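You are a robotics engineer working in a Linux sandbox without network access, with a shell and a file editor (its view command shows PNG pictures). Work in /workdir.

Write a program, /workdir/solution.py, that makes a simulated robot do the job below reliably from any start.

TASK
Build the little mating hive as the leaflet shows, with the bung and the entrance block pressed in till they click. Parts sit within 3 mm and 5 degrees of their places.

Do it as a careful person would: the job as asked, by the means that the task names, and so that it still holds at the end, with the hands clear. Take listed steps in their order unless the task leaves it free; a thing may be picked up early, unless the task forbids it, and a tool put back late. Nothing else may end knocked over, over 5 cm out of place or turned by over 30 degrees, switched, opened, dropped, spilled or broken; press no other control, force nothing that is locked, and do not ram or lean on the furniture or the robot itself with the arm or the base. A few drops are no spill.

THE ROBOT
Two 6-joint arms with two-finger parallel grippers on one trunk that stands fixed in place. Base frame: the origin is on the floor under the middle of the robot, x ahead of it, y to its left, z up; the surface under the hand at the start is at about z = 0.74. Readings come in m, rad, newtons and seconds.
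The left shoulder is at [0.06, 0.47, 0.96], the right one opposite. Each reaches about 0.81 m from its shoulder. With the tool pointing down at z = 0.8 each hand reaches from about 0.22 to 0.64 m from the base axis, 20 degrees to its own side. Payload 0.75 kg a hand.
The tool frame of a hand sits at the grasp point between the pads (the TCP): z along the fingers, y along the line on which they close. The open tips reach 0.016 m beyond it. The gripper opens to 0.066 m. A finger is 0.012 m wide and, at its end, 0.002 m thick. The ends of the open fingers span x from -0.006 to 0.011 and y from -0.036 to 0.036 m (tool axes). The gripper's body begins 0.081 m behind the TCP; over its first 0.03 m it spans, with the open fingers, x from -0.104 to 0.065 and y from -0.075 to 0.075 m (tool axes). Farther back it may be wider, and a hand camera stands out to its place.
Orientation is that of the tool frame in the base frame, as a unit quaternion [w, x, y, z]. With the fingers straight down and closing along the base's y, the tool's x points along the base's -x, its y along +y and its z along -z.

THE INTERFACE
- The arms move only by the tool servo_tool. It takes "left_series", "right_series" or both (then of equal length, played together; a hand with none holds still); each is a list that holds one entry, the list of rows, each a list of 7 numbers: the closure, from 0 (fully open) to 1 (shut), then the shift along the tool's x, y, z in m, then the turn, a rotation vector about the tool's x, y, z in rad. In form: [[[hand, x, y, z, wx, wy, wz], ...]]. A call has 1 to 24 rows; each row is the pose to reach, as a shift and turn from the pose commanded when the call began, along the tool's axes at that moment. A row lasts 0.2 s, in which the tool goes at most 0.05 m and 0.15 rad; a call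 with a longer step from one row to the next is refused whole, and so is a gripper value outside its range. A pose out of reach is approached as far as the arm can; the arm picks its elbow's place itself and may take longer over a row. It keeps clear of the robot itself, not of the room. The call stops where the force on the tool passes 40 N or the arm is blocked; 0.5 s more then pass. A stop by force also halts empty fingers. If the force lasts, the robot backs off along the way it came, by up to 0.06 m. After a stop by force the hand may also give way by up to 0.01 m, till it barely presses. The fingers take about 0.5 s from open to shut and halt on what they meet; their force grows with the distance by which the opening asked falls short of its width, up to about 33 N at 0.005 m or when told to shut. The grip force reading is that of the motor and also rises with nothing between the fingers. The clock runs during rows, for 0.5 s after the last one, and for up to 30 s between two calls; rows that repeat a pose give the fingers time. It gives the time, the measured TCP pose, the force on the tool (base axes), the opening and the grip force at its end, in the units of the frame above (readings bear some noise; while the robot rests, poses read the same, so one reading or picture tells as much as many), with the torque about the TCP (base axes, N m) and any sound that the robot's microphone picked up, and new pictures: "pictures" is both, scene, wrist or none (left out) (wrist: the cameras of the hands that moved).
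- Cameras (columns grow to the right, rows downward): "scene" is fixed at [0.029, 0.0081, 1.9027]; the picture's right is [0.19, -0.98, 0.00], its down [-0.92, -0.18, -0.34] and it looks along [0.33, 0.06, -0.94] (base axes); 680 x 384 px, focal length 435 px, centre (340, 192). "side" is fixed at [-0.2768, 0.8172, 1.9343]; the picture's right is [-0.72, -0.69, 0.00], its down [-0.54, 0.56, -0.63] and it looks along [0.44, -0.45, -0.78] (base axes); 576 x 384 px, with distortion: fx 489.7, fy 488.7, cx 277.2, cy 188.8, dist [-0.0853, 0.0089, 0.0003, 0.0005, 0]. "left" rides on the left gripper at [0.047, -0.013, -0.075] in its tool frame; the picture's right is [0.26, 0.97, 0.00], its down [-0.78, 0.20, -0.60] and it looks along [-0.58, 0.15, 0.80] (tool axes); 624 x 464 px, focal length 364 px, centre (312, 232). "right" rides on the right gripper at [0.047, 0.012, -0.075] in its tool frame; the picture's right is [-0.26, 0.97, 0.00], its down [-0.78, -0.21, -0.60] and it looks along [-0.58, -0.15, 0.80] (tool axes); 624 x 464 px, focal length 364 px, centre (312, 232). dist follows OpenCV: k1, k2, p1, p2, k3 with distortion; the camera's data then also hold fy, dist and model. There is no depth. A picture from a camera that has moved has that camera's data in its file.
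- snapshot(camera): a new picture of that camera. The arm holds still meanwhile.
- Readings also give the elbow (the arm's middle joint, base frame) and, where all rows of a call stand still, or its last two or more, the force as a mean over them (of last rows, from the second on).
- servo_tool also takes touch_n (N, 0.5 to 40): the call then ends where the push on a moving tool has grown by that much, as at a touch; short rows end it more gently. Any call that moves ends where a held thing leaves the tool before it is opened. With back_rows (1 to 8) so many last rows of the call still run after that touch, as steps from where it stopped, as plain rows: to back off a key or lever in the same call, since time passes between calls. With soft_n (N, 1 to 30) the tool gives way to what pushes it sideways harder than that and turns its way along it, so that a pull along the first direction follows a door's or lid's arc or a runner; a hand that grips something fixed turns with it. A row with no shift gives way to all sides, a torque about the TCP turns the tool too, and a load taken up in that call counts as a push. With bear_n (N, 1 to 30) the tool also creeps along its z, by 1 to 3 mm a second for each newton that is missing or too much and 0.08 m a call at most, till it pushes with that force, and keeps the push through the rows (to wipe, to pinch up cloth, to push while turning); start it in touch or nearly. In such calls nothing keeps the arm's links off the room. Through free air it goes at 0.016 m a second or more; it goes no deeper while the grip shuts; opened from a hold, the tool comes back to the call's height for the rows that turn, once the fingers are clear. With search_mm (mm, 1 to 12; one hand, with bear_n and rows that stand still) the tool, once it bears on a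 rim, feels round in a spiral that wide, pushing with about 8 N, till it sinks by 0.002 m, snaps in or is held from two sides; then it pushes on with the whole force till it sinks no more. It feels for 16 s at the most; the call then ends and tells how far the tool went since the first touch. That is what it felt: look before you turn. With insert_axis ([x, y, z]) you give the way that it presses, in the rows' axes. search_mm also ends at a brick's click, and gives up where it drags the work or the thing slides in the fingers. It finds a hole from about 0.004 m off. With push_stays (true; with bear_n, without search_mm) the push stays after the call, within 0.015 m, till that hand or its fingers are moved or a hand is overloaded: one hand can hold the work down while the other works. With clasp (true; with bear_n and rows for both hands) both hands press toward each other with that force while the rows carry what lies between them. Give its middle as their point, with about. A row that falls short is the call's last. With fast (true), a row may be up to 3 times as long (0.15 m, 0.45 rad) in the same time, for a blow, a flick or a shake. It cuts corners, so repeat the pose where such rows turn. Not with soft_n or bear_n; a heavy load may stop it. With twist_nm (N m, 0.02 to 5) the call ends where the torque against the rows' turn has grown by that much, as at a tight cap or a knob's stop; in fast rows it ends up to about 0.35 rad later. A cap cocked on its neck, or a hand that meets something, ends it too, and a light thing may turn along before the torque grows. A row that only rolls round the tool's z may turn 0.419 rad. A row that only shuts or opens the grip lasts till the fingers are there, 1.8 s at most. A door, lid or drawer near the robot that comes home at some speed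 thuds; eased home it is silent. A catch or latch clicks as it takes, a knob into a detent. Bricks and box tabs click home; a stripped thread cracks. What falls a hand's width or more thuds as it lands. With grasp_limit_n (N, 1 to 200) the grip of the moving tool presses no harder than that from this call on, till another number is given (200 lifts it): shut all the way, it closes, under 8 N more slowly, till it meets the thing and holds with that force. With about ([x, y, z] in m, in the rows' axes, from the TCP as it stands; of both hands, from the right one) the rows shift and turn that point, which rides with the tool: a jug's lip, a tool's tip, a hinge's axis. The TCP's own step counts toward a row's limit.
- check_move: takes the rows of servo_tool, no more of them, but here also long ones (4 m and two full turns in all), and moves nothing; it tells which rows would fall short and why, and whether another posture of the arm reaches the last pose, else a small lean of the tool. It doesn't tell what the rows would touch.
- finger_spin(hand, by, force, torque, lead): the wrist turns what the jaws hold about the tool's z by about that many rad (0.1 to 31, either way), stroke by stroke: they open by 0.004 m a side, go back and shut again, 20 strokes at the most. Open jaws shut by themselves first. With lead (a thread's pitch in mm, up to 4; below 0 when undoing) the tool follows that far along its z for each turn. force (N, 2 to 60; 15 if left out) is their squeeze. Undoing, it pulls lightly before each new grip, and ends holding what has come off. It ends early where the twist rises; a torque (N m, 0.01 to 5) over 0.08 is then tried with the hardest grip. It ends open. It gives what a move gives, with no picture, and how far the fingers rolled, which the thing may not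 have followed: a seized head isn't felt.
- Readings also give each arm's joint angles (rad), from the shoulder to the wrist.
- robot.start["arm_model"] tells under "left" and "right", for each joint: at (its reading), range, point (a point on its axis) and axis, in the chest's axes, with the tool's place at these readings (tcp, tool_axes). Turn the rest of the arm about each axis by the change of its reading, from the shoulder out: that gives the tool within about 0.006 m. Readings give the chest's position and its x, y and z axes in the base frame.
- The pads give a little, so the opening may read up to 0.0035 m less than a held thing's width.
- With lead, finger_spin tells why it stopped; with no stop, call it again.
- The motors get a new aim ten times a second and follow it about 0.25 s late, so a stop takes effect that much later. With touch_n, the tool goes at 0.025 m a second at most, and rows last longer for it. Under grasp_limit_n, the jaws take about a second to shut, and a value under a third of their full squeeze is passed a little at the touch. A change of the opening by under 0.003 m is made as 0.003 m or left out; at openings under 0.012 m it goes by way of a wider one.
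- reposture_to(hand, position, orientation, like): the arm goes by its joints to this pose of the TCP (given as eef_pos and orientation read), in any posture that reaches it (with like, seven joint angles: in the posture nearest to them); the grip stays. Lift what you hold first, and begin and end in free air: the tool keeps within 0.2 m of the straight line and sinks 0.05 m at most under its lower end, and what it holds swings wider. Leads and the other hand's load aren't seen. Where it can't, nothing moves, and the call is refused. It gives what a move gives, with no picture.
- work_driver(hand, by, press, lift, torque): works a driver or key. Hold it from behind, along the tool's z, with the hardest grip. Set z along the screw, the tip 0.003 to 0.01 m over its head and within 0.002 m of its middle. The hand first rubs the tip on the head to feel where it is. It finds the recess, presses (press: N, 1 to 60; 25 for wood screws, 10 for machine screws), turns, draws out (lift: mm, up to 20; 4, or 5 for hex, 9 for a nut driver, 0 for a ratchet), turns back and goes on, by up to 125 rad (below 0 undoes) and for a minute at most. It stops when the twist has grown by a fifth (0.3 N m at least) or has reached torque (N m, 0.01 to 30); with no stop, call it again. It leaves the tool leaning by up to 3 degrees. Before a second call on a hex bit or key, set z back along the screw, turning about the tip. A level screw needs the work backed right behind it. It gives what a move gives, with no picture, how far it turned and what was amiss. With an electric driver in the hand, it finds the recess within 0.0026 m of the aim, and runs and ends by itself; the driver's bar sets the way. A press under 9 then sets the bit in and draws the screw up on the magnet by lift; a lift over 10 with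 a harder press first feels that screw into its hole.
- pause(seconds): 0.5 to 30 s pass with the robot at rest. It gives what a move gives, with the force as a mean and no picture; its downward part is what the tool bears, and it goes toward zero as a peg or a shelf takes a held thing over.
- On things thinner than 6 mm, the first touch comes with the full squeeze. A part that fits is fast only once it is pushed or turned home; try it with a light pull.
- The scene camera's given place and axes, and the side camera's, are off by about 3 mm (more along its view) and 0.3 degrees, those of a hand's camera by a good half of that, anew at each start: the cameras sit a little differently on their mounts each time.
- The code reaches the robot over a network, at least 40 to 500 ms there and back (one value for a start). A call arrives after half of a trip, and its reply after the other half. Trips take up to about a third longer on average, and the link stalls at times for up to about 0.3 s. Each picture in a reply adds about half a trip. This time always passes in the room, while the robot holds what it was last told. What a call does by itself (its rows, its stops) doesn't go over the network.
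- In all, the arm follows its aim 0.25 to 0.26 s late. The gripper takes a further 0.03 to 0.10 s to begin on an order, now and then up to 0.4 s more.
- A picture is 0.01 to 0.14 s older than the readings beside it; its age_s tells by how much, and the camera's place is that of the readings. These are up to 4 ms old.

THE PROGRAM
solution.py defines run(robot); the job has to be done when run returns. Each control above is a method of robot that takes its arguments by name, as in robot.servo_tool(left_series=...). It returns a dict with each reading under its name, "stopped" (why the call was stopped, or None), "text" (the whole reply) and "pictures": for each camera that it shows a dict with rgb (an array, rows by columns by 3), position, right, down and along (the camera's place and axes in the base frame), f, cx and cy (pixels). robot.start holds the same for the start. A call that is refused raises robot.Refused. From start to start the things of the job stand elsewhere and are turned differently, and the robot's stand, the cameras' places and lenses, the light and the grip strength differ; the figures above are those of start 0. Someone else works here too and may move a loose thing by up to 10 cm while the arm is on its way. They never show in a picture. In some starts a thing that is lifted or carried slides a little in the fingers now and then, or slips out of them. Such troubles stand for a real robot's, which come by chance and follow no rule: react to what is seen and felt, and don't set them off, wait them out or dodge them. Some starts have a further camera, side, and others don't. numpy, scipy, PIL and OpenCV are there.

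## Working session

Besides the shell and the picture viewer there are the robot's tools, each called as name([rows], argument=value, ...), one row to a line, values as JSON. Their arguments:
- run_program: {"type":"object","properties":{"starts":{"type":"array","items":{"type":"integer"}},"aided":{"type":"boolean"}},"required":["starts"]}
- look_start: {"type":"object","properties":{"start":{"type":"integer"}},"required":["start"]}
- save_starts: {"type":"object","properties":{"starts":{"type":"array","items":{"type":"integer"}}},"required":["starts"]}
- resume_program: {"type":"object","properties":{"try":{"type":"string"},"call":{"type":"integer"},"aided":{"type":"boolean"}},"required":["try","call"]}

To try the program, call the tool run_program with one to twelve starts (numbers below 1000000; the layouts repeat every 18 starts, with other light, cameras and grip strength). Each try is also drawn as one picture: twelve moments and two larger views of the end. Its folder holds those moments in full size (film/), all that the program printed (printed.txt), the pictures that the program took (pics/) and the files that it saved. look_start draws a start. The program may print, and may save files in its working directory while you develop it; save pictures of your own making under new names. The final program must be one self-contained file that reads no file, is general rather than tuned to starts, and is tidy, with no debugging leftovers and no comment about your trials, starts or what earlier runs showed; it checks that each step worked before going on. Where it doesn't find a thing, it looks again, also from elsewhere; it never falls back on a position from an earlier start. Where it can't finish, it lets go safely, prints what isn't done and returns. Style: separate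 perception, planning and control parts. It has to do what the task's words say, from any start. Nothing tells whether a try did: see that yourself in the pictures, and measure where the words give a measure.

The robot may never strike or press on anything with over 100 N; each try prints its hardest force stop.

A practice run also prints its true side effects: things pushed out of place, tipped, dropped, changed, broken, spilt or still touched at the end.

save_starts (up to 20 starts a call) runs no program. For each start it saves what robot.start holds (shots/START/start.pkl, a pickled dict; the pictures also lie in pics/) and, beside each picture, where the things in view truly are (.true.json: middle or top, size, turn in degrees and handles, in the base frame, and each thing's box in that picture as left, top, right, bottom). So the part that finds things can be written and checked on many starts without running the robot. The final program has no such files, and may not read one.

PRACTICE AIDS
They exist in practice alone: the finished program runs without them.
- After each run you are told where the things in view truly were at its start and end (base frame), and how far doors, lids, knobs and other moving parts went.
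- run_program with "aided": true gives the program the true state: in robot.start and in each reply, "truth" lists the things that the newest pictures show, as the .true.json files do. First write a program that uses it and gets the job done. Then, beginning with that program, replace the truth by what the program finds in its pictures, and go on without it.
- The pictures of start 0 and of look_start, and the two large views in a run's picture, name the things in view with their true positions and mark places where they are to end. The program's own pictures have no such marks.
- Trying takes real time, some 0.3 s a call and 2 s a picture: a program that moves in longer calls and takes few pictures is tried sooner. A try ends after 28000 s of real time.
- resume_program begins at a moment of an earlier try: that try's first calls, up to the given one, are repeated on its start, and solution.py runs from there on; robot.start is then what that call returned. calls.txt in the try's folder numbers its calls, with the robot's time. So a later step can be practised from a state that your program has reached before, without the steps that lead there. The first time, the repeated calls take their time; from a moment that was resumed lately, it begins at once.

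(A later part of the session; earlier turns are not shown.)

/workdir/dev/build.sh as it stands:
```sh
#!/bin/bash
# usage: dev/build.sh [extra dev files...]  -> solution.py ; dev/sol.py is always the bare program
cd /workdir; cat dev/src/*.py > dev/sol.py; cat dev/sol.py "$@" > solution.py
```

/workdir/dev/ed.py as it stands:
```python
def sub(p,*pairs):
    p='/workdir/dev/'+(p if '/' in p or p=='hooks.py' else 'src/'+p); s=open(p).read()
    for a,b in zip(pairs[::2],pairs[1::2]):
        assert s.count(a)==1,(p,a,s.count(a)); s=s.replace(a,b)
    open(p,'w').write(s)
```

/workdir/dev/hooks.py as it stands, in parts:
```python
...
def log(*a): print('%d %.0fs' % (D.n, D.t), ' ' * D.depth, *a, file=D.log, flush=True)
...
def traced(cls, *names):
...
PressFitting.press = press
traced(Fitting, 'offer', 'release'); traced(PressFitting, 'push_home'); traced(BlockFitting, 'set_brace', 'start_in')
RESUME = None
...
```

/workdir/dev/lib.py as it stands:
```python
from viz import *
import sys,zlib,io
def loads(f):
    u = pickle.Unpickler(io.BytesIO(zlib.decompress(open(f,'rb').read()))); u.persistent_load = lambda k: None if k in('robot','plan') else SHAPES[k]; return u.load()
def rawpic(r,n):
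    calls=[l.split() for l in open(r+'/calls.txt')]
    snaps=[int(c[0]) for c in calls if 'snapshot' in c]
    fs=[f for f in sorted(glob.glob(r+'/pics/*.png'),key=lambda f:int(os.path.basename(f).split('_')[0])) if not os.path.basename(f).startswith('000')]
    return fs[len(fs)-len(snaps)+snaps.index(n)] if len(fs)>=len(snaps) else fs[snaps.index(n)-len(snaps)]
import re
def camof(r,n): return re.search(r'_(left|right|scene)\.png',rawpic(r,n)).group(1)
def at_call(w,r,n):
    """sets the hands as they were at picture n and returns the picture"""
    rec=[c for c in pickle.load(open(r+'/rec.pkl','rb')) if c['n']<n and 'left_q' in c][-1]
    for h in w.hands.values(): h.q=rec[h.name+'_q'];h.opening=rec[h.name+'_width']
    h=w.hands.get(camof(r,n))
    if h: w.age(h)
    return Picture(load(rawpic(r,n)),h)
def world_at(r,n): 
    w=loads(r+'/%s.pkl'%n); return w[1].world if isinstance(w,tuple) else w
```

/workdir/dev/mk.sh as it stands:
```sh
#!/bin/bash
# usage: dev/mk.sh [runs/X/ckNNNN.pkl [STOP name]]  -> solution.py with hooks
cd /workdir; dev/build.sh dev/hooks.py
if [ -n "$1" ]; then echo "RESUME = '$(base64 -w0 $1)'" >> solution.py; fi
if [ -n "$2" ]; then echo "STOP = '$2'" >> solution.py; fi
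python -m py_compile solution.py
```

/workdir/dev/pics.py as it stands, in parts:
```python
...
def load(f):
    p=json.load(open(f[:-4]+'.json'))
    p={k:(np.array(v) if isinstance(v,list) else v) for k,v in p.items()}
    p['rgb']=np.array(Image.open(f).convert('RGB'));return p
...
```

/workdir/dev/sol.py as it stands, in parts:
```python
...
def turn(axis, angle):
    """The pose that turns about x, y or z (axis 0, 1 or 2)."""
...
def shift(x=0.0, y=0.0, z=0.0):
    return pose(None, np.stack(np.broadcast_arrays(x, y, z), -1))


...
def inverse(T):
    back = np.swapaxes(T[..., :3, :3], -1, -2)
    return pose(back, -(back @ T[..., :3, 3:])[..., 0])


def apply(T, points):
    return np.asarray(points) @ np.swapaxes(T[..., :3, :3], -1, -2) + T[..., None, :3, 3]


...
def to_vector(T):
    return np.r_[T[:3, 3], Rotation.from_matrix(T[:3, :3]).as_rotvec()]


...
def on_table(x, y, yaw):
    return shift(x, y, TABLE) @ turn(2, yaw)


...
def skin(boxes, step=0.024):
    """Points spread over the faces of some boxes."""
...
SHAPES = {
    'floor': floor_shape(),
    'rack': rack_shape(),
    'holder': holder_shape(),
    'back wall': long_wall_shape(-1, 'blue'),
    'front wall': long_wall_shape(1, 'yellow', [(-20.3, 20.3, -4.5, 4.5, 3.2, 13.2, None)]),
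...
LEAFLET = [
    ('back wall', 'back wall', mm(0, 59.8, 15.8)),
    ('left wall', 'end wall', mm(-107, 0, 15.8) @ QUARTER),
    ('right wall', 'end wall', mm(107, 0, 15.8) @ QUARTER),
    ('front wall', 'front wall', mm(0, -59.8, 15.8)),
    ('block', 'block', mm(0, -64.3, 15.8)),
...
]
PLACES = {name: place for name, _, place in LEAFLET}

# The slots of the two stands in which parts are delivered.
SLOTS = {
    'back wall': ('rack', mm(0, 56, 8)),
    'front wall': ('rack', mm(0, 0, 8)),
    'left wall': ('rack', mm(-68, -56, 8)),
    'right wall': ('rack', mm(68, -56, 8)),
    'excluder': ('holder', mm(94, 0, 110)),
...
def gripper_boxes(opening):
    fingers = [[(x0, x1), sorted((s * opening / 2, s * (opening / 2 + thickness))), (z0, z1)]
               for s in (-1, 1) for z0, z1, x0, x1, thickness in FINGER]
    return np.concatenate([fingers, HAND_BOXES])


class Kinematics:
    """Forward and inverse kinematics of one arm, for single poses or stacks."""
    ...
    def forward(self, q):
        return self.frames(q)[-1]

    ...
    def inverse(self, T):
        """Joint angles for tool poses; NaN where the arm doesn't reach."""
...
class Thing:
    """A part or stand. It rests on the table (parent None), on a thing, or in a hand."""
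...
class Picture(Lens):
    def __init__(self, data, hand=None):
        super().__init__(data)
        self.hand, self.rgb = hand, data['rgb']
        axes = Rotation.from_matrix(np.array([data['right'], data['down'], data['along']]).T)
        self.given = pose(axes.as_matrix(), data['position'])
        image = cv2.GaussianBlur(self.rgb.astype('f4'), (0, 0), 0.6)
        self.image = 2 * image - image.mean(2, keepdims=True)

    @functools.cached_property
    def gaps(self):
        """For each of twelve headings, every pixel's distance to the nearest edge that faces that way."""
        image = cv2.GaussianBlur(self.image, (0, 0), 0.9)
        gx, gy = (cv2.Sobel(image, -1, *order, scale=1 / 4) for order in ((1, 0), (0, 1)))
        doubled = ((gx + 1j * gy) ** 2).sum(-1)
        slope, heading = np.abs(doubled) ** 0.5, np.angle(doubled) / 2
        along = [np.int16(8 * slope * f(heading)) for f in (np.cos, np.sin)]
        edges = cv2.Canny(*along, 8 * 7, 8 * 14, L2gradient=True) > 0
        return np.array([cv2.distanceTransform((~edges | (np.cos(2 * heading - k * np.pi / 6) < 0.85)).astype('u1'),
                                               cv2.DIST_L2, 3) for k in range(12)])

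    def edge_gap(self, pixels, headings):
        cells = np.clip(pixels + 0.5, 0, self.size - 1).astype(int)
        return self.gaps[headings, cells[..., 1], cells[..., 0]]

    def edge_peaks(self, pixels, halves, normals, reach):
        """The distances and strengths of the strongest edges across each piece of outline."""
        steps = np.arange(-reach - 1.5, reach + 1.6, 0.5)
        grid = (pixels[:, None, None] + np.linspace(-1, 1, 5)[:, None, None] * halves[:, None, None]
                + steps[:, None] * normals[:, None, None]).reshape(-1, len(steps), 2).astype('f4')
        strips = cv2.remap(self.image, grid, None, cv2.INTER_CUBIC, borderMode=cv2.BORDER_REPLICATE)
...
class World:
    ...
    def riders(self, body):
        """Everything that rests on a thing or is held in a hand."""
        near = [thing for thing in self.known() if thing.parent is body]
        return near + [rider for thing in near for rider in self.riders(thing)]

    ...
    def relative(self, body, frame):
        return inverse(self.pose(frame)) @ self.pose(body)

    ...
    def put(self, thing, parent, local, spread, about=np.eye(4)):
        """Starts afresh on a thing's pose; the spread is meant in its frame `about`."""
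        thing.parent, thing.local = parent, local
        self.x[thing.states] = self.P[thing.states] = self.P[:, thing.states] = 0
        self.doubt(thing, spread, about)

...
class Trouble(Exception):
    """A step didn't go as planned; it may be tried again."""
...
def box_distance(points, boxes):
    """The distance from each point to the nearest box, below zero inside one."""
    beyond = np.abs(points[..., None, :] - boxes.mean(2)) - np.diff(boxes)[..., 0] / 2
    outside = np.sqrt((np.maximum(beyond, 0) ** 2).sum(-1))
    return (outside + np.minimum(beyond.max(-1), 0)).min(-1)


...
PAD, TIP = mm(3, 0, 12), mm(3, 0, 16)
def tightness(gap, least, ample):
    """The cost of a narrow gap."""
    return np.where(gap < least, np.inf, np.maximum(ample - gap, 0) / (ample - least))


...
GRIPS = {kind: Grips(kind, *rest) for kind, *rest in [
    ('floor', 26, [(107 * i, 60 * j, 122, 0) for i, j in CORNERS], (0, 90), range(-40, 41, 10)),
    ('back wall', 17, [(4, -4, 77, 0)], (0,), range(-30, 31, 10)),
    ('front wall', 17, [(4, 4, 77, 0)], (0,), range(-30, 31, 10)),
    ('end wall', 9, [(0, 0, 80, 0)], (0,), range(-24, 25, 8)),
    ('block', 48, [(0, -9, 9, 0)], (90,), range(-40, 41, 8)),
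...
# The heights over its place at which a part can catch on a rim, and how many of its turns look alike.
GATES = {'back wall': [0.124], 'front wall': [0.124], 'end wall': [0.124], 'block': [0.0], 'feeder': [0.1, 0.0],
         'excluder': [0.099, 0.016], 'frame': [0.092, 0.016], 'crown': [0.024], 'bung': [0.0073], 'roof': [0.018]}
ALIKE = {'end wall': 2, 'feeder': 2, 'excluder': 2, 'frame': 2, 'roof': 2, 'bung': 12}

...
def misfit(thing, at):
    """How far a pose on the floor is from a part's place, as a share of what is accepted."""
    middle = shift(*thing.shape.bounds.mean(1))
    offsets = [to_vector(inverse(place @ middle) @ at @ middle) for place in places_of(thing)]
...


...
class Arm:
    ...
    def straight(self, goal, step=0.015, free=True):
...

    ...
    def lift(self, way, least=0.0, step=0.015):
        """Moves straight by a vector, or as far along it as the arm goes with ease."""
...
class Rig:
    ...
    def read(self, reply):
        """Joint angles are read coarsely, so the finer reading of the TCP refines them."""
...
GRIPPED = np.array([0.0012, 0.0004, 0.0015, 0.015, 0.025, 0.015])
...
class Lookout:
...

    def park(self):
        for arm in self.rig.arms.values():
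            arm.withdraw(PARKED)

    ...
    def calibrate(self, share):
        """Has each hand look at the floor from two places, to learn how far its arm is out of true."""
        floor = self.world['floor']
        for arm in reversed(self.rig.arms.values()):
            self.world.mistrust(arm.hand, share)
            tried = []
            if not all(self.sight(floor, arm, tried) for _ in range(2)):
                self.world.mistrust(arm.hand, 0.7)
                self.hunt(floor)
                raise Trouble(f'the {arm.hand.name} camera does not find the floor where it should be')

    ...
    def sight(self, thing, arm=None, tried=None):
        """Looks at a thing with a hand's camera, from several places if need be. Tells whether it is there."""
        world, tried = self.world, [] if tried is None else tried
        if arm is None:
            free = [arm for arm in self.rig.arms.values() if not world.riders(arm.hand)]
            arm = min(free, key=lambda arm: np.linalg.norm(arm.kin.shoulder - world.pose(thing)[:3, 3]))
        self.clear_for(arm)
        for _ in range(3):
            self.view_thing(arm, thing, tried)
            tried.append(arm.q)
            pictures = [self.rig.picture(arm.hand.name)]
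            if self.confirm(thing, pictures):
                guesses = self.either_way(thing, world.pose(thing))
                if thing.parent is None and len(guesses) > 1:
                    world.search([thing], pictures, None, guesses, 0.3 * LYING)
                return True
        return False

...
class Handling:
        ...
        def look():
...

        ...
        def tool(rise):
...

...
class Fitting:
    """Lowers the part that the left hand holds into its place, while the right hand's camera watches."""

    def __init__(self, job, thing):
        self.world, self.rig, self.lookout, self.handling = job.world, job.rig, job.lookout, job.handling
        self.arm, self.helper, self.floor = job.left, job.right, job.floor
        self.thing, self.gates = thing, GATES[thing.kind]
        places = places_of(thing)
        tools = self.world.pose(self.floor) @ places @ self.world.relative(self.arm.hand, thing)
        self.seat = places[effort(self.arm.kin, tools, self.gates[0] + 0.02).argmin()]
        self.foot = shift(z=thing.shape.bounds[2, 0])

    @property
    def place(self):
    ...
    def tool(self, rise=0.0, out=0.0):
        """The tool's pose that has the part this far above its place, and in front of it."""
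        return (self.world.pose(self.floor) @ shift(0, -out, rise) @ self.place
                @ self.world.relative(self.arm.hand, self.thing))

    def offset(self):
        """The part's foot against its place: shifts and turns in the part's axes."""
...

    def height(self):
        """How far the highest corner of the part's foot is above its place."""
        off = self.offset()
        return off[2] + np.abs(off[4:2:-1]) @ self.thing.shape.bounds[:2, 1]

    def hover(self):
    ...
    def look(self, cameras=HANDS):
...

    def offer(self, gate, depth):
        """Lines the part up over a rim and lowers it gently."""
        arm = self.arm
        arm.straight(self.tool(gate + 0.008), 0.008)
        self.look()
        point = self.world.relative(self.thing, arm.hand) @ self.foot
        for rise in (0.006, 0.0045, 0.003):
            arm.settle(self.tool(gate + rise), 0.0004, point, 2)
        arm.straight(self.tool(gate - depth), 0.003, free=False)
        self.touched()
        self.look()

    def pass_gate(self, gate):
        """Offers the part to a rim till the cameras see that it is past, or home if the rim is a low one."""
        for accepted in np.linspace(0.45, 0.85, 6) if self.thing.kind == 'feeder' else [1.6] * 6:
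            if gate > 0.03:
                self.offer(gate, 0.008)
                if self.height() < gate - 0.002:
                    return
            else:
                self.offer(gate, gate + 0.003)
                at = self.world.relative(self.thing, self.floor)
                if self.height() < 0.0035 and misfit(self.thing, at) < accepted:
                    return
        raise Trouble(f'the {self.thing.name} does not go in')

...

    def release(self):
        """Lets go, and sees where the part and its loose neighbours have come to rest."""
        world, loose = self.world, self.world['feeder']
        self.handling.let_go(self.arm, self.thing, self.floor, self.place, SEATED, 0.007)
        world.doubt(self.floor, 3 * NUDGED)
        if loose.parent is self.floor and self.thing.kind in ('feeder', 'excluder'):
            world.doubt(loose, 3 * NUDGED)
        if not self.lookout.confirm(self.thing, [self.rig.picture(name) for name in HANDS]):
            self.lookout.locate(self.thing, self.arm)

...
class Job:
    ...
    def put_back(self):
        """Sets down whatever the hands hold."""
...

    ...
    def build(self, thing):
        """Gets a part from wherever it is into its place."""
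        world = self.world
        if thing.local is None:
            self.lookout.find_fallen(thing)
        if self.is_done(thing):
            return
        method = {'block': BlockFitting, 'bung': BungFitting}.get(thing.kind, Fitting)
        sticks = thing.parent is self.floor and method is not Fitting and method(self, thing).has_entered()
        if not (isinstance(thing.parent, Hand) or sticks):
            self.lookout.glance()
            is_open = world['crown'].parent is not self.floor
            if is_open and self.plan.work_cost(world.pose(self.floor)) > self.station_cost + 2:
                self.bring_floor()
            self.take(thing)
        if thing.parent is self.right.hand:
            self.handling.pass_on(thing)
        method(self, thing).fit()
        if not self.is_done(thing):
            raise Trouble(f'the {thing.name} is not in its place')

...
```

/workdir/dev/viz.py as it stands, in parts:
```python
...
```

```bash
cd /workdir/dev; cat > st_view.py <<'E'
from lib import *
import re,glob,json
for d in sorted(glob.glob('/workdir/runs/02[356]_start*')):
    part=None; out=[]; got={}
    L=open(d+'/log.txt').read().split('\n')
    for i,l in enumerate(L):
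        w=l.split()
        if len(w)<3: continue
        if w[2]=='build': part=' '.join(w[3:])
        if w[2]=='offer' and 'wall' in part:
            got.setdefault(part,[int(w[0]),0])[1]+=1
        if w[2]=='DONE' and 'wall' in l:
            yaw=np.radians(float(w[-1])); c=np.array([float(w[-3]),float(w[-2])])/1e3
            n=got[part][0]; cks=sorted(glob.glob(d+'/ck*.pkl'))
            rec=pickle.load(open(d+'/rec.pkl','rb')); r=[x for x in rec if x['n']<=n][-1]
            P=(on_table(*c,yaw)@PLACES[part]); T=Kinematics('right').forward(r['right_q'])@shift(0.047,0.012,-0.075)
            v=apply(inverse(P@shift(z=0.124)),[T[:3,3]])[0]
            out.append('%s az%.0f el%.0f d%.0f n%d'%(part[0],np.degrees(np.arctan2(abs(v[1]),abs(v[0]))),np.degrees(np.arctan2(v[2],np.hypot(*v[:2]))),np.linalg.norm(v)*1e3,got[part][1]))
    if out: print(d[-11:],' | '.join(out))
E
python st_view.py
```

```text
/023_start0 b az73 el27 d237 n1 | l az32 el28 d291 n1 | r az47 el28 d235 n1 | f az43 el38 d238 n3
/023_start4 b az56 el26 d234 n2 | l az47 el27 d238 n2 | r az46 el36 d235 n1 | f az43 el29 d299 n2
025_start12 b az79 el29 d230 n2 | l az48 el37 d239 n1 | r az59 el30 d233 n2 | f az63 el38 d290 n1
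/025_start2 b az76 el30 d226 n1 | l az47 el28 d237 n1 | r az3 el38 d289 n1 | f az73 el28 d301 n1
025_start26 b az62 el40 d297 n1 | l az37 el40 d242 n1 | r az60 el36 d272 n1 | f az70 el44 d312 n1
025_start33 b az74 el28 d243 n1 | l az42 el28 d247 n1 | r az1 el38 d311 n1 | f az63 el38 d313 n1
/025_start6 b az80 el29 d229 n2 | l az48 el27 d242 n1 | r az4 el36 d299 n1 | f az55 el35 d248 n4
026_start10 b az73 el29 d232 n1 | l az46 el38 d240 n1 | r az1 el29 d301 n1 | f az75 el27 d239 n1
026_start11 b az73 el30 d222 n1 | l az49 el34 d240 n1 | r az1 el28 d297 n1 | f az74 el30 d242 n1
026_start14 b az56 el36 d237 n1 | l az35 el26 d241 n2 | r az53 el37 d246 n1 | f az56 el35 d242 n2
026_start16 b az77 el39 d232 n1 | l az13 el25 d233 n1 | r az13 el26 d297 n1 | f az78 el27 d237 n2
026_start17 b az61 el38 d291 n2 | l az46 el37 d235 n1
026_start25 b az74 el36 d308 n2 | l az58 el32 d244 n1 | r az44 el41 d245 n1 | f az60 el25 d246 n1
/026_start3 b az72 el40 d292 n2 | l az60 el28 d231 n1 | r az47 el30 d233 n1 | f az71 el29 d238 n2
026_start31 b az74 el26 d228 n1 | l az42 el30 d234 n2 | r az28 el40 d232 n7 | f az76 el23 d237 n2
```

```bash
cd /workdir; cat dev/src/30_perception.py | sed -n '1,60p'; echo ......; grep -n "^class \|    def " dev/src/30_perception.py | sed -n '8,80p'; cat dev/src/35_survey.py; cat dev/ed.py
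```

```text
# ============================================================ perception

class Thing:
    """A part or stand. It rests on the table (parent None), on a thing, or in a hand."""

    def __init__(self, name, kind, states):
        self.name, self.kind, self.shape, self.states = name, kind, SHAPES[kind], states
        self.parent = self.local = self.last_seen = None
        self.clicked, self.watched_from = False, []


class Hand:
    """An arm as the cameras know it.

    Its true joint angles are the readings plus a lasting offset and a part
    that drifts with the posture; its camera sits slightly off its mount.
    """

    def __init__(self, name, offset, drift, mount):
        self.name, self.kin = name, Kinematics(name)
        self.offset, self.drift, self.mount = offset, drift, mount
        self.q = self.q_seen = self.force = self.camera = None
        self.opening, self.lens = FULL_OPENING, None

    def hides(self, eye, rays, opening):
        """Which rays from a point in the tool frame pass through the gripper."""
        boxes = HAND_BOXES[((eye < HAND_BOXES[..., 0]) | (eye > HAND_BOXES[..., 1])).any(1)]
        hidden = crosses_boxes(eye, rays, boxes + [-0.002, 0.002])
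        for mirror in ([1, 1, 1], [1, -1, 1]):
            start = eye * mirror - [0, opening / 2, 0]
            hidden |= crosses_hull(start, rays * mirror, FINGER_WEDGE) | crosses_boxes(start, rays * mirror, FINGER_ROOT)
        return hidden

    def sees(self, points, opening):
        """Which points, given in the tool frame, the hand's own camera has in its picture."""
        pixels, seen = self.lens.project(self.camera, points)
        inside = ((pixels > 20) & (pixels < self.lens.size - 20)).all(-1) & (seen[..., 2] > 0)
        return inside & ~self.hides(self.camera[:3, 3], points - self.camera[:3, 3], opening)


class Lens:
    def __init__(self, data):
        self.focal, self.centre = data['f'], np.array([data['cx'], data['cy']]) - 0.5
        self.size = np.array(data['rgb'].shape[1::-1])

    def project(self, camera, points):
        """The pixels of some points, and the points in the camera's frame."""
        seen = apply(inverse(camera), points)
        return seen[..., :2] / np.maximum(seen[..., 2:], 1e-3) * self.focal + self.centre, seen


class Picture(Lens):
    def __init__(self, data, hand=None):
        super().__init__(data)
        self.hand, self.rgb = hand, data['rgb']
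        axes = Rotation.from_matrix(np.array([data['right'], data['down'], data['along']]).T)
        self.given = pose(axes.as_matrix(), data['position'])
        image = cv2.GaussianBlur(self.rgb.astype('f4'), (0, 0), 0.6)
        self.image = 2 * image - image.mean(2, keepdims=True)

......
42:    def __init__(self, data):
46:    def project(self, camera, points):
52:class Picture(Lens):
53:    def __init__(self, data, hand=None):
62:    def gaps(self):
73:    def edge_gap(self, pixels, headings):
77:    def edge_peaks(self, pixels, halves, normals, reach):
120:class Trace:
128:    def __init__(self, pictures, pixels, halves, flow, scale, weight, number, shot):
135:    def basis(self):
140:    def edges(self, reach):
146:    def rough_guesses(self, random, count=3):
153:        def scores(guesses, blur):
172:class Match:
175:    def __init__(self, trace, spread, step, information, hits):
179:    def share(self, pieces, doubt=0.3):
183:    def is_plausible(self):
187:class World:
194:    def __init__(self):
208:    def __getitem__(self, name):
211:    def other(self, hand):
214:    def known(self):
217:    def lying(self):
220:    def riders(self, body):
226:    def base(thing):
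230:    def correction(self, hand, x=None):
234:    def joints(self, hand, x=None):
237:    def pose(self, body, x=None):
245:    def relative(self, body, frame):
248:    def camera(self, picture, x=None):
254:    def put(self, thing, parent, local, spread, about=np.eye(4)):
260:    def forget(self, thing):
265:    def doubt(self, thing, spread, about=np.eye(4)):
269:    def mistrust(self, hand, share):
275:    def age(self, hand):
285:    def _motion(self, body, x):
297:    def hidden(self, eye, points, x):
312:    def outline(self, thing, picture, x):
331:    def _trace(self, things, pictures, x, root):
350:    def _refine(self, things, pictures, root, z, reach, scatter):
369:    def fit(self, things, pictures, needed=0.66):
397:    def _convinces(self, things, match, needed):
399:        def share(members):
405:    def search(self, things, pictures, parent, guesses, spread, about=np.eye(4)):
# Each material's red, green and blue as a multiple of the table's.
COLOURS = {'pine': (1.18, 1.21, 1.17), 'beech': (1.41, 1.47, 1.5), 'yellow': (1.27, 1.38, 0.89),
           'red': (0.99, 0.68, 0.77), 'green': (0.34, 0.67, 0.53), 'blue': (0.79, 1.14, 1.51),
           'white': (1.44, 1.74, 2.08), 'brown': (0.69, 0.66, 0.76), 'shade': (0.77, 0.77, 0.8),
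           'grey': (1.09, 1.16, 1.24)}


def tones(rgb):
    """Brightness, redness and yellowness on a log scale."""
    axes = np.array([(1 / 3, 1 / 3, 1 / 3), (3, -3, 0), (0, 3, -3)], 'f4')
    return np.log(np.minimum(rgb, 255, dtype='f4') + 10) @ axes.T


class Template:
    """What shows of a thing and its riders from above: spots of colour and level edges."""

    def __init__(self, world, thing):
        self.rest = shift(z=-thing.shape.bounds[2, 0])
        group = [(part.shape, self.rest @ world.relative(part, thing)) for part in [thing] + world.riders(thing)]

        def shows(points, covers):
            clear, eye = np.ones(len(points), bool), np.array([0, 0, 50.0])
            for shape, at in covers:
                clear &= ~crosses_boxes(eye, apply(inverse(at), points) - eye, shape.solids + [5e-4, -5e-4])
            return clear

        spots = np.concatenate([apply(at, shape.spots) for shape, at in group])
        materials = np.concatenate([shape.materials for shape, _ in group])
        keep = shows(spots, group[1:]) & np.isin(materials, list(COLOURS))
        self.spots, self.materials = spots[keep], materials[keep]
        kinds, index, counts = np.unique(self.materials, return_inverse=True, return_counts=True)
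        self.weights = 1 / counts[index] / len(kinds)

        ends = np.concatenate([apply(at, shape.pieces) for shape, at in group])
        middles, along = ends.mean(1), ends[:, 1] - ends[:, 0]
        on_top = np.abs(middles[:, 2:] - self.spots[:, 2]).min(1) < 0.003
        lengths = np.cumsum(np.hypot(*along.T[:2]) * on_top * shows(middles, group))
        chosen = np.searchsorted(lengths, (np.arange(96) + 0.5) / 96 * lengths[-1])
        self.edges, self.headings = middles[chosen], np.arctan2(*along[chosen].T[1::-1])
        self.radius = np.hypot(*self.edges.T[:2]).max()


class Survey:
    """A picture laid out over the table's plan, to find things wherever they lie."""

    CELL, BORDER = 0.003, 56
    ZONE = np.array([(0.2, 0.74), (-0.46, 0.76)])

    def __init__(self, picture, camera):
        self.picture, self.camera = picture, camera
        self.xs, self.ys = (np.arange(low / self.CELL - self.BORDER, high / self.CELL + self.BORDER) * self.CELL
                            for low, high in self.ZONE)
        self.inner = (slice(self.BORDER, -self.BORDER),) * 2
        self.image = picture.rgb.astype('f4')
        coarser = self.CELL * picture.focal / (camera[2, 3] - TABLE)
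        if coarser > 1.5:
            self.image = cv2.GaussianBlur(self.image, (0, 0), 0.4 * coarser)
        self.maps = {}
        colours, seen = self._layer(0.0)
        middle = (slice(self.BORDER + 40, -self.BORDER - 10), slice(self.BORDER + 30, -self.BORDER - 50))
        self.table = np.median(colours[middle][seen[middle]] if seen[middle].any() else colours[0], axis=0)

    def _layer(self, height):
        grid = np.stack(np.broadcast_arrays(self.xs[:, None], self.ys, TABLE + height), -1)
        pixels = self.picture.project(self.camera, grid)[0].astype('f4')
        seen = ((pixels > 1) & (pixels < self.picture.size - 2)).all(-1)
        return cv2.remap(self.image, np.clip(pixels, -9, 9999), None, cv2.INTER_LINEAR), seen

    def _map(self, height, material=None):
        """How like a material each cell is; with none, its edge's doubled heading as a complex number."""
        key = round(height / 0.004), material
        if key not in self.maps:
            colours, seen = self._layer(0.004 * key[0])
            colours = tones(colours)
            if material:
                colour = tones((self.table + 10) * COLOURS[material] - 10)
                spread = 0.3 * ((colour - tones(self.table)) ** 2).sum() + 0.02
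                values = np.exp(-((colours - colour) ** 2).sum(-1) / spread)
            else:
                gx, gy = (cv2.Sobel(colours, -1, *order, scale=1 / 4) for order in ((0, 1), (1, 0)))
                values = ((gy - 1j * gx) ** 2).sum(-1) / ((gx ** 2 + gy ** 2).sum(-1) + 0.025)
            self.maps[key] = values * seen
        return self.maps[key]

    def table_edges(self, near, left):
        """The table's front x and left y, looking outward from those that it is known to reach."""
        colours, seen = self._layer(0.0)
        unlike = np.linalg.norm(tones(colours) - tones(self.table), axis=2) + ~seen
        i, j = np.searchsorted(self.xs, near), np.searchsorted(self.ys, left)
        edges = []
        for lines in (unlike[i::-1, self.BORDER + 20:j], unlike[i:i + 70, j:].T):
            off = np.percentile(lines, 35, axis=1) > 0.24
            edges.append(self.CELL * max(np.argmax(np.r_[off[:-2] & off[1:-1] & off[2:], True]) - 2, 0))
        return near - edges[0], left + edges[1]

    def find(self, template, allowed):
        """The best score and pose for a template, its origin where `allowed(points)` says it may be."""
        places = np.stack(np.broadcast_arrays(self.xs[:, None], self.ys, TABLE), -1)[self.inner]
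        free = allowed(places)
        if not free.any():
            return -np.inf, None
        left, top, columns, rows = cv2.boundingRect(free.astype('u1'))
        window = np.s_[top:top + rows, left:left + columns]
        places, barred = places[window], np.where(free[window], 0, -9).astype('f4')
        spots = [self._map(z, m) * np.float32(0.5 * w)
                 for z, m, w in zip(template.spots[:, 2], template.materials, template.weights)]
        edges = [self._map(z) for z in template.edges[:, 2]]
        best, corner = (-np.inf, None), np.add((top, left), self.BORDER)
        for yaw in np.linspace(-np.pi, np.pi, int(max(1200 * template.radius, 48)), endpoint=False):
            cells = [np.round(apply(turn(2, yaw), points)[:, :2] / self.CELL).astype(int) + corner
                     for points in (template.spots, template.edges)]
            score = barred.copy()
            for values, (i, j) in zip(spots, cells[0]):
                score += values[i:i + rows, j:j + columns]
            a, b = np.nonzero(score > max(0.6 * score.max(), best[0] - 0.5))
            score = score[a, b]
            for values, (i, j), heading in zip(edges, cells[1], template.headings):
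                score += 0.5 / len(edges) * (values[a + i, b + j] * np.exp(-2j * (heading + yaw))).real
            if len(score) and score.max() > best[0]:
                best = score.max(), on_table(*places[a, b][score.argmax(), :2], yaw) @ template.rest
        return best


def sub(p,*pairs):
    p='/workdir/dev/'+(p if '/' in p or p=='hooks.py' else 'src/'+p); s=open(p).read()
    for a,b in zip(pairs[::2],pairs[1::2]):
        assert s.count(a)==1,(p,a,s.count(a)); s=s.replace(a,b)
    open(p,'w').write(s)
```

```bash
cd /workdir; sed -n '172,440p' dev/src/30_perception.py; grep -n "^def \|^import\|^from" dev/src/10_geometry.py | tr '\n' ' '
```

```text
class Match:
    """A step, in units of a spread of states, and how well it lays each piece of a trace on an edge."""

    def __init__(self, trace, spread, step, information, hits):
        self.trace, self.spread, self.step, self.information, self.hits = trace, spread, step, information, hits
        self.score = max((2 * hits - 1) @ trace.weight - 0.1 * step @ step, 1e-3)

    def share(self, pieces, doubt=0.3):
        weight = self.trace.weight * pieces
        return self.hits @ weight / (weight.sum() + doubt + 1e-9)

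    def is_plausible(self):
        return self.step @ self.step < 25 + 3 * len(self.step)


class World:
    """One Kalman filter over the poses of all things and the errors of both arms."""

    TOOL_ERROR = np.array([0.005, 0.006, 0.003, 0.055, 0.055, 0.07])
    DRIFT = np.array([0.002, 0.003, 0.004, 0.004, 0.005, 0.004])
    MOUNT = np.array([0.0015, 0.0015, 0.002, 0.003, 0.003, 0.003])

    def __init__(self):
        blocks = (slice(k, k + 6) for k in itertools.count(0, 6))
        kinds = [(k, k) for k in ('floor', 'rack', 'holder')] + [step[:2] for step in LEAFLET]
        self.things = {name: Thing(name, kind, next(blocks)) for name, kind in kinds}
        self.hands = {name: Hand(name, *itertools.islice(blocks, 3)) for name in HANDS}
        self.x = np.zeros(next(blocks).start)
        self.P = np.zeros((len(self.x), len(self.x)))
        self.random = np.random.default_rng(0)
        self.keep_out, self.front_edge, self.left_edge = [], 0.2, 0.68
        for hand in self.hands.values():
            self.P[hand.drift, hand.drift] = np.diag(self.DRIFT ** 2)
            self.P[hand.mount, hand.mount] = np.diag(self.MOUNT ** 2)
            self.mistrust(hand, 1)

    def __getitem__(self, name):
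        return self.things[name]

    def other(self, hand):
        return self.hands[HANDS[1 - HANDS.index(hand.name)]]

    def known(self):
        return [thing for thing in self.things.values() if thing.local is not None]

    def lying(self):
        return [thing for thing in self.known() if thing.parent is None]

    def riders(self, body):
        """Everything that rests on a thing or is held in a hand."""
        near = [thing for thing in self.known() if thing.parent is body]
        return near + [rider for thing in near for rider in self.riders(thing)]

    @staticmethod
    def base(thing):
        """The thing that carries a thing, or the thing itself."""
        return thing.parent if isinstance(thing.parent, Thing) else thing

    def correction(self, hand, x=None):
        x = self.x if x is None else x
        return x[hand.offset] + x[hand.drift]

    def joints(self, hand, x=None):
        return hand.q + self.correction(hand, x)

    def pose(self, body, x=None):
        x = self.x if x is None else x
        if body is None:
            return np.eye(4)
        if isinstance(body, Hand):
            return body.kin.forward(self.joints(body, x))
        return self.pose(body.parent, x) @ body.local @ from_vector(x[body.states])

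    def relative(self, body, frame):
        return inverse(self.pose(frame)) @ self.pose(body)

    def camera(self, picture, x=None):
        x, hand = self.x if x is None else x, picture.hand
        if hand is None:
            return picture.given
        return self.pose(hand, x) @ hand.camera @ from_vector(x[hand.mount])

    def put(self, thing, parent, local, spread, about=np.eye(4)):
        """Starts afresh on a thing's pose; the spread is meant in its frame `about`."""
        thing.parent, thing.local = parent, local
        self.x[thing.states] = self.P[thing.states] = self.P[:, thing.states] = 0
        self.doubt(thing, spread, about)

    def forget(self, thing):
        if thing.local is not None and self.base(thing).local is not None:
            thing.last_seen = self.pose(thing)
        thing.parent = thing.local = None

    def doubt(self, thing, spread, about=np.eye(4)):
        root = adjoint(about) * spread
        self.P[thing.states, thing.states] += root @ root.T

    def mistrust(self, hand, share):
        """Allows for joint offsets of the kind that turn the tool more than they shift it."""
        working = hand.kin.inverse(shift(0.4, -0.17 * hand.kin.sign, 0.85) @ DOWN)
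        root = np.c_[np.linalg.inv(hand.kin.jacobian(working)) * self.TOOL_ERROR, 0.006 * np.eye(6)]
        self.P[hand.offset, hand.offset] += share ** 2 * root @ root.T

    def age(self, hand):
        """Lets the drifting part of an arm's error change with the way it has gone."""
        if hand.q_seen is not None:
            keep = np.exp(-np.linalg.norm(hand.q - hand.q_seen) / 2)
            self.x[hand.drift] *= keep
            self.P[hand.drift] *= keep
            self.P[:, hand.drift] *= keep
            self.P[hand.drift, hand.drift] += np.diag((1 - keep ** 2) * self.DRIFT ** 2 + 0.0004 ** 2)
        hand.q_seen = hand.q

    def _motion(self, body, x):
        """How each state moves a body: a 6 x N matrix of small motions in the base frame."""
        if isinstance(body, Thing):
            motion = self._motion(body.parent, x)
            motion[:, body.states] = adjoint(self.pose(body, x))
            return motion
        motion = np.zeros((6, len(x)))
        if body is not None:
            jacobian = body.kin.jacobian(self.joints(body, x), np.zeros(3))
            motion[:, body.offset] = motion[:, body.drift] = jacobian
        return motion

    def hidden(self, eye, points, x):
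        hidden = np.zeros(len(points), bool)
        for body in self.known() + list(self.hands.values()):
            back = inverse(self.pose(body, x))
            start = apply(back, [eye])[0]
            rays = apply(back, points) - start
            if isinstance(body, Hand):
                hidden |= body.hides(start, rays, body.opening)
                continue
            near = ~hidden & crosses_boxes(start, rays, body.shape.bounds[None] + [-0.002, 0.002])
            if near.any():
                hidden[near] = (crosses_boxes(start, rays[near], body.shape.solids + [8e-5, -8e-5])
                                | crosses_rounds(start, rays[near], body.shape.rounds))
        return hidden

    def outline(self, thing, picture, x):
        """The visible pieces of a thing's edges: middles, half lengths, and weights."""
        camera = self.camera(picture, x)
        ends = apply(self.pose(thing, x), thing.shape.pieces)
        pixels, seen = picture.project(camera, ends)
        length = np.linalg.norm(pixels[:, 1] - pixels[:, 0], axis=1) * (seen[..., 2].min(1) > 0.02)
        counts = np.clip(np.round(length / 14), length > 2.5, 6).astype(int)
        piece = np.repeat(np.arange(len(ends)), counts)
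        share = (np.arange(len(piece)) - (np.cumsum(counts) - counts)[piece] + 0.5) / counts[piece]
        along = ends[piece, 1] - ends[piece, 0]
        middles, halves = ends[piece, 0] + along * share[:, None], along * 0.35 / counts[piece, None]
        pixels = picture.project(camera, middles)[0]
        keep = ((pixels > 4) & (pixels < picture.size - 5)).all(1)
        if keep.any():
            tips = np.concatenate([(middles + halves)[keep], (middles - halves)[keep]])
            keep[keep] = ~self.hidden(camera[:3, 3], tips, x).reshape(2, -1).any(0)
        owners, sharpness = thing.shape.owners[piece[keep]], thing.shape.sharpness[piece[keep]]
        return middles[keep], halves[keep], sharpness / (1 + np.bincount(owners)[owners] / 6)

    def _trace(self, things, pictures, x, root):
        """The outlines in the pictures at the state x, and how the columns of root move them."""
        rows = []
        for shot, picture in enumerate(pictures):
            camera = self.camera(picture, x)
            own = self._motion(picture.hand, x)
            if picture.hand:
                own[:, picture.hand.mount] = adjoint(camera)
            for number, thing in enumerate(things):
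                middles, halves, weights = self.outline(thing, picture, x)
                pixels, seen = picture.project(camera, middles)
                pull = np.eye(3)[:2] - seen[:, :2, None] / seen[:, 2:, None] * [0, 0, 1]
                pull = pull * picture.focal / seen[:, 2:, None] @ camera[:3, :3].T
                flow = np.concatenate([pull, np.cross(middles[:, None], pull)], 2)
                rows.append((pixels, picture.project(camera, middles + halves)[0] - pixels,
                             flow @ ((self._motion(thing, x) - own) @ root), picture.focal / seen[:, 2],
                             weights, np.full(len(middles), number), np.full(len(middles), shot)))
        return Trace(pictures, *map(np.concatenate, zip(*rows)))

    def _refine(self, things, pictures, root, z, reach, scatter):
        """Draws a guess, in units of root, on to the edges near the outlines."""
        for stage in range(5):
            trace = self._trace(things, pictures, self.x + root @ z, root)
            if len(trace.weight) < 10:
                return None
            slopes, where, strength = trace.edges(reach)
            basis = trace.basis()
            guesses = (z @ basis)[None]
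            if stage < 2 and reach > 4:
                guesses = np.r_[guesses, guesses + scatter * self.random.normal(size=(4 * reach, basis.shape[1]))]
            step, information, hits = settle(slopes @ basis, where + (slopes @ z)[:, None], strength,
                                              trace.weight, guesses, min(reach / 4, 4))
            moved = np.percentile(np.abs(slopes @ (basis @ step - z)), 90)
            z, reach = basis @ step, 8 if moved > 4 else 4
            if moved < 0.5:
                break
        return Match(trace, root @ basis, step, information, hits)

    def fit(self, things, pictures, needed=0.66):
        """Fits the things' edges to the pictures and returns how much speaks for the fit, or 0.

        Guesses drawn from the filter's doubt are improved side by side; the filter
        takes up the best one if it is plausible and matches well.
        """
        values, vectors = np.linalg.eigh(self.P)
        root = vectors[:, values > 1e-13] * np.sqrt(values[values > 1e-13])
        trace = self._trace(things, pictures, self.x, root)
        if len(trace.weight) < 10:
            return 0.0
        doubt = np.percentile(np.linalg.norm(trace.flow, axis=(1, 2)) / trace.grain, 75)
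        starts = [(np.zeros(root.shape[1]), int(min(2 * doubt + 4, 30)), 1)]
        if doubt > 5:
            starts += [(z, 10, 3 / doubt) for z in trace.rough_guesses(self.random)]
        matches = [match for start in starts if (match := self._refine(things, pictures, root, *start))]
        if not matches:
            return 0.0
        best = max(matches, key=lambda match: match.score)
        agreeing = [p for k, p in enumerate(pictures) if best.share(best.trace.shot == k, 0) >= 0.5]
        if 0 < len(agreeing) < len(np.unique(best.trace.shot)):
            return self.fit(things, agreeing, needed)
        if not self._convinces(things, best, needed):
            return 0.0
        self.x = self.x + best.spread @ best.step
        self.P = self.P - best.spread @ (np.eye(len(best.step)) - np.linalg.inv(best.information)) @ best.spread.T
        return best.score

    def _convinces(self, things, match, needed):
        """Whether a fit lays enough of all the edges, and of the first thing's, on edges in the pictures."""
        def share(members):
            return match.share(np.array([thing in members for thing in things])[match.trace.number])

        shares = share(things), max(share(things[:1]), share(things[:1] + self.riders(things[0])))
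        return min(shares) > needed - 0.07 and max(shares) > needed and match.is_plausible()

    def search(self, things, pictures, parent, guesses, spread, about=np.eye(4)):
        """Tries the first of the things at several poses and keeps the best fit, if there is one."""
        thing = things[0]
        start = best = 0.0, self.x, self.P, thing.parent, thing.local
        for local in guesses:
            self.x, self.P = start[1].copy(), start[2].copy()
            self.put(thing, parent, local, spread, about)
            match = self.fit(things, pictures)
            if match > best[0]:
                best = match, self.x, self.P, parent, local
        match, self.x, self.P, thing.parent, thing.local = best
        return match


def settle(slopes, where, strength, weight, guesses, blur, noise=0.35):
    """Draws each guess toward the edges near it, ever more narrowly, and keeps the best.

    The guesses are in units of their prior spread. Returns the best one, its
    information matrix, and how well it lays each piece of outline on an edge.
    """
    unit = np.eye(slopes.shape[1])
    outer = (slopes[:, :, None] * slopes[:, None]).reshape(len(slopes), -1)
    for width in np.r_[np.geomspace(max(blur, 1), 0.5, 7), 0.5, 0.5]:
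        near = strength * np.exp(-0.5 * ((where - (guesses @ slopes.T)[..., None]) / width) ** 2)
        total = near.sum(2)
        share = weight / (total + 0.15) / max(noise, 0.7 * width) ** 2
        score = np.log1p(total / 0.15) @ weight - 0.5 * (guesses ** 2).sum(1)
        information = ((total * share) @ outer).reshape(-1, *unit.shape) + unit
        pull = ((near * where).sum(2) * share) @ slopes
        order = np.argsort(-score)[:max(1, int(0.7 * len(score)))]
        guesses = np.linalg.solve(information[order], pull[order, :, None])[..., 0]
    best = order[0]
    return guesses[0], information[best], np.minimum(2 * total[best], 1)


10:import contextlib 11:import functools 12:import heapq 13:import itertools 15:import cv2 16:import numpy as np 17:from scipy.spatial.transform import Rotation 22:def pose(rotation=None, position=(0, 0, 0)): 31:def turn(axis, angle): 42:def shift(x=0.0, y=0.0, z=0.0): 46:def mm(x=0.0, y=0.0, z=0.0): 50:def inverse(T): 55:def apply(T, points): 59:def from_vector(v): 64:def to_vector(T): 68:def difference(goal, now): 73:def blend(start, end, share): 78:def line(start, end, step=0.01): 85:def adjoint(T): 93:def yaw_of(T): 97:def wrap(angle): 101:def on_table(x, y, yaw): 
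```

```bash
cd /workdir/dev
python - <<'E'
from ed import sub
sub('45_plans.py',
"""@functools.cache
def crowding_costs(name):
    \"\"\"What each grip on a part costs at its place, among the parts that go in before it.\"\"\"
    step = list(PLACES).index(name)
    grips = GRIPS[LEAFLET[step][1]]
    gaps = []
    for _, kind, place in [(None, 'floor', np.eye(4))] + LEAFLET[:step]:
        loose = kind == 'feeder'
        boxes = gripper_boxes(grips.width + (0.008 if loose else 0.002))
        points = np.r_[skin(boxes, 0.015), skin(boxes[np.r_[0:3, 6:9]], 0.004)]
        points = apply(inverse(place) @ PLACES[name] @ grips.tools, points)
        gaps.append(box_distance(points, SHAPES[kind].bulk).min(1) - 0.003 * loose)
    return grips.costs + 0.5 * tightness(np.min(gaps, axis=0), 0.0005, 0.004)
""",
"""def crowding_gaps(name, tools):
    \"\"\"For tool poses in a part's frame, the gap at its place to the parts that go in before it.\"\"\"
    step, gaps = list(PLACES).index(name), []
    for _, kind, place in [(None, 'floor', np.eye(4))] + LEAFLET[:step]:
        loose = kind == 'feeder'
        boxes = gripper_boxes(GRIPS[KINDS[name]].width + (0.008 if loose else 0.002))
        points = np.r_[skin(boxes, 0.015), skin(boxes[np.r_[0:3, 6:9]], 0.004)]
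        points = apply(inverse(place) @ PLACES[name] @ tools, points)
        gaps.append(box_distance(points, SHAPES[kind].bulk).min(-1) - 0.003 * loose)
    return np.min(gaps, axis=0)


@functools.cache
def crowding_costs(name):
    \"\"\"What each grip on a part costs at its place.\"\"\"
    grips = GRIPS[KINDS[name]]
    return grips.costs + 0.5 * tightness(crowding_gaps(name, grips.tools), 0.0005, 0.004)


def is_cramped(world, thing):
    \"\"\"Whether a part sits so askew in the fingers that they would meet the hive before it is home.\"\"\"
    return crowding_gaps(thing.name, world.relative(thing.parent, thing)) < -0.002
""",
"'block': [0.0], 'feeder': [0.1, 0.0],\n         'excluder': [0.099, 0.016], 'frame': [0.092, 0.016], 'crown': [0.024], 'bung': [0.0073], 'roof': [0.018]}",
"'block': [0.0],\n         'feeder': [0.124, 0.1, 0.0], 'excluder': [0.099, 0.016], 'frame': [0.092, 0.016],\n         'crown': [0.024], 'bung': [0.0073], 'roof': [0.018]}")
sub('20_models.py',"PLACES = {name: place for name, _, place in LEAFLET}\n","KINDS = {name: kind for name, kind, _ in LEAFLET}\nPLACES = {name: place for name, _, place in LEAFLET}\n")
sub('30_perception.py',"""        kinds = [(k, k) for k in ('floor', 'rack', 'holder')] + [step[:2] for step in LEAFLET]
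        self.things = {name: Thing(name, kind, next(blocks)) for name, kind in kinds}
""","""        self.things = {name: Thing(name, KINDS.get(name, name), next(blocks))
                       for name in ('floor', 'rack', 'holder', *KINDS)}
""")
sub('64_fitting.py',
"""camera watches.\"\"\"

""","""camera watches.\"\"\"

    SIDEWAYS = np.array([0, 0, 0, 0.7, -0.7, 0, 1.3, -1.3]) / 1000

""",
"        self.foot = shift(z=thing.shape.bounds[2, 0])\n","        self.foot, self.aside = shift(z=thing.shape.bounds[2, 0]), np.eye(4)\n",
"shift(0, -out, rise) @ self.place\n","shift(0, -out, rise) @ self.place @ self.aside\n",
"""    def height(self):
        \"\"\"How far the highest corner of the part's foot is above its place.\"\"\"
        off = self.offset()
        return off[2] + np.abs(off[4:2:-1]) @ self.thing.shape.bounds[:2, 1]
""",
"""    def drops(self):
        \"\"\"How much lower than in its middle the part's foot is at its +x end and at its +y side.\"\"\"
        return self.offset()[[4, 3]] * [1, -1] * self.thing.shape.bounds[:2, 1]

    def height(self):
        \"\"\"How far the highest corner of the part's foot is above its place.\"\"\"
        return self.offset()[2] + np.abs(self.drops()).sum()
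""",
"""    def offer(self, gate, depth):
        \"\"\"Lines the part up over a rim and lowers it gently.\"\"\"
        arm = self.arm
        arm.straight(self.tool(gate + 0.008), 0.008)
        self.look()
""",
"""    def line_up(self, rise):
        \"\"\"Brings the part to a height over its place; if it is seen to stay higher, lifts it and comes again.\"\"\"
        for _ in range(3):
            self.arm.straight(self.tool(rise), 0.008)
            self.look()
            if self.height() < rise + 0.008:
                return
            self.arm.lift([0, 0, 0.015], step=0.008)
        raise Trouble(f'the {self.thing.name} catches on something')

    def offer(self, gate, depth):
        \"\"\"Lines the part up over a rim and lowers it gently.\"\"\"
        arm = self.arm
        self.line_up(gate + 0.008)
""")
s=open('src/64_fitting.py').read()
a=s.index("    def pass_gate(self, gate):"); b=s.index("    def release(self):")
s=s[:a]+'''    def is_past(self, gate, misses):
        """Whether the part is seen to be past a rim, or home if the rim is a low one."""
        if gate > 0.03:
            return self.height() < gate - 0.002 and np.linalg.norm(self.offset()[3:5]) < 0.027
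        accepted = 1.6 if gate else min(0.45 + 0.07 * misses, 0.85)
        return self.height() < 0.0035 and misfit(self.thing, self.world.relative(self.thing, self.floor)) < accepted

    def pass_gate(self, gate):
        """Offers the part to a rim. If it keeps missing, aims toward its lower end and swings the other aside."""
        half, downhill, self.aside = self.thing.shape.bounds[:2, 1], np.zeros(2), np.eye(4)
        for misses, sideways in enumerate(self.SIDEWAYS):
            if misses > 1 and gate:
                low = np.sign(self.drops()) * (np.abs(self.drops()) > 0.001)
                downhill = 0.6 * downhill + 0.0007 * low
                across = np.eye(2)[half.argmin()] * sideways / (2 if low.any() else 1)
                self.aside = shift(*downhill + across) @ turn(2, np.linalg.det([across, low]) / half.max())
            self.offer(gate, 0.008 if gate > 0.03 else gate + 0.003)
            if self.is_past(gate, misses):
                return
        raise Trouble(f'the {self.thing.name} does not go in')

    def turn_back(self):
        """Has the grooves hold a wall that has swung in the fingers, while the hand turns back about the pads."""
        world, hand, thing = self.world, self.arm.hand, self.thing
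        self.arm.straight(self.tool(0.07), 0.008, free=False)
        held = world.relative(thing, hand)
        swings = np.array([to_vector(held @ tool)[3:] for tool in GRIPS[thing.kind].tools])
        swing = swings[(crowding_costs(thing.name) + np.linalg.norm(swings, axis=1) ** 2).argmin(), 1]
        held = PAD @ turn(1, -swing) @ inverse(PAD) @ held
        world.put(thing, hand, held, GRIPPED, inverse(held) @ PAD)
        self.arm.straight(self.tool(0.06), 0.004, free=False)

    def insert(self):
        for gate in self.gates:
            self.pass_gate(gate)
        if self.gates[-1] > 0.03:
            if is_cramped(self.world, self.thing):
                self.turn_back()
            self.arm.straight(self.tool(-0.004), 0.008, free=False)
            if self.offset()[2] > 0.004:
                raise Trouble(f'the {self.thing.name} sticks on its way down')

'''+s[b:]
open('src/64_fitting.py','w').write(s)
sub('66_job.py',"""        method = {'block': BlockFitting""","""        if thing.parent is self.left.hand and thing.name not in SLOTS and is_cramped(world, thing):
            self.put_back()
        method = {'block': BlockFitting""")
sub('60_lookout.py',"""        \"\"\"Has each hand look at the floor from two places, to learn how far its arm is out of true.\"\"\"
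        floor = self.world['floor']
        for arm in reversed(self.rig.arms.values()):
""","""        \"\"\"Has each free hand look at the floor from two places, to learn how far its arm is out of true.\"\"\"
        floor = self.world['floor']
        for arm in reversed(self.free_arms()):
""",
"""            free = [arm for arm in self.rig.arms.values() if not world.riders(arm.hand)]
            arm = min(free, key=""","""            arm = min(self.free_arms(), key=""",
"""    def park(self):
""","""    def free_arms(self):
        return [arm for arm in self.rig.arms.values() if not self.world.riders(arm.hand)]

    def park(self):
""")
sub('hooks.py',"traced(Fitting, 'offer', 'release')","traced(Fitting, 'offer', 'release', 'turn_back')")
E
./build.sh; python - <<'E'
from sol import *
for name in PLACES:
    g=GRIPS[KINDS[name]]; gaps=crowding_gaps(name,g.tools); ok=np.isfinite(crowding_costs(name))
    print(name, ok.sum(), len(ok), np.round(gaps[ok].min()*1e3,1), np.round(gaps[~ok]*1e3)[:14:2], np.ndim(crowding_gaps(name,g.tools[0])))
# yaw sign check
low=np.array([1.,0]); across=np.array([0,.00035]); A=shift(*across)@turn(2,np.linalg.det([across,low])/.05); print(apply(A,[[.05,0,0],[-.05,0,0]]))
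low=np.array([0,-1.]); across=np.array([.00035,0]); A=shift(*across)@turn(2,np.linalg.det([across,low])/.05); print(apply(A,[[0,-.05,0],[0,.05,0]]))
E
```

```text
back wall 12 14 2.9 [-2.] 0
left wall 10 14 0.7 [-0. -5.] 0
right wall 10 14 0.7 [-0. -5.] 0
front wall 12 14 2.9 [-2.] 0
block 4 22 0.9 [-4. -4. -4. -4. -4. -4. -4.] 0
feeder 10 10 2.1 [] 0
excluder 22 150 0.8 [-4. -4. -3. -1. -1. -2. -2.] 0
frame 1 42 150 0.7 [-11.  -9. -10. -11.  -7.  -7.  -6.] 0
frame 2 70 150 1.4 [-4. -4. -3. -1. -1. -2. -2.] 0
frame 3 70 150 1.4 [-4. -4. -3. -1. -1. -2. -2.] 0
frame 4 50 150 1.5 [-4. -4. -3. -1. -1. -2. -2.] 0
crown 14 14 10.0 [] 0
bung 36 60 1.0 [0. 0. 0. 0. 0. 0. 0.] 0
roof 124 124 14.1 [] 0
[[ 4.99987750e-02  2.85832633e-09  0.00000000e+00]
 [-4.99987750e-02  6.99997142e-04  0.00000000e+00]]
[[ 2.85832633e-09 -4.99987750e-02  0.00000000e+00]
 [ 6.99997142e-04  4.99987750e-02  0.00000000e+00]]
```

```bash
cd /workdir; dev/mk.sh
```

```text
(no output)
```

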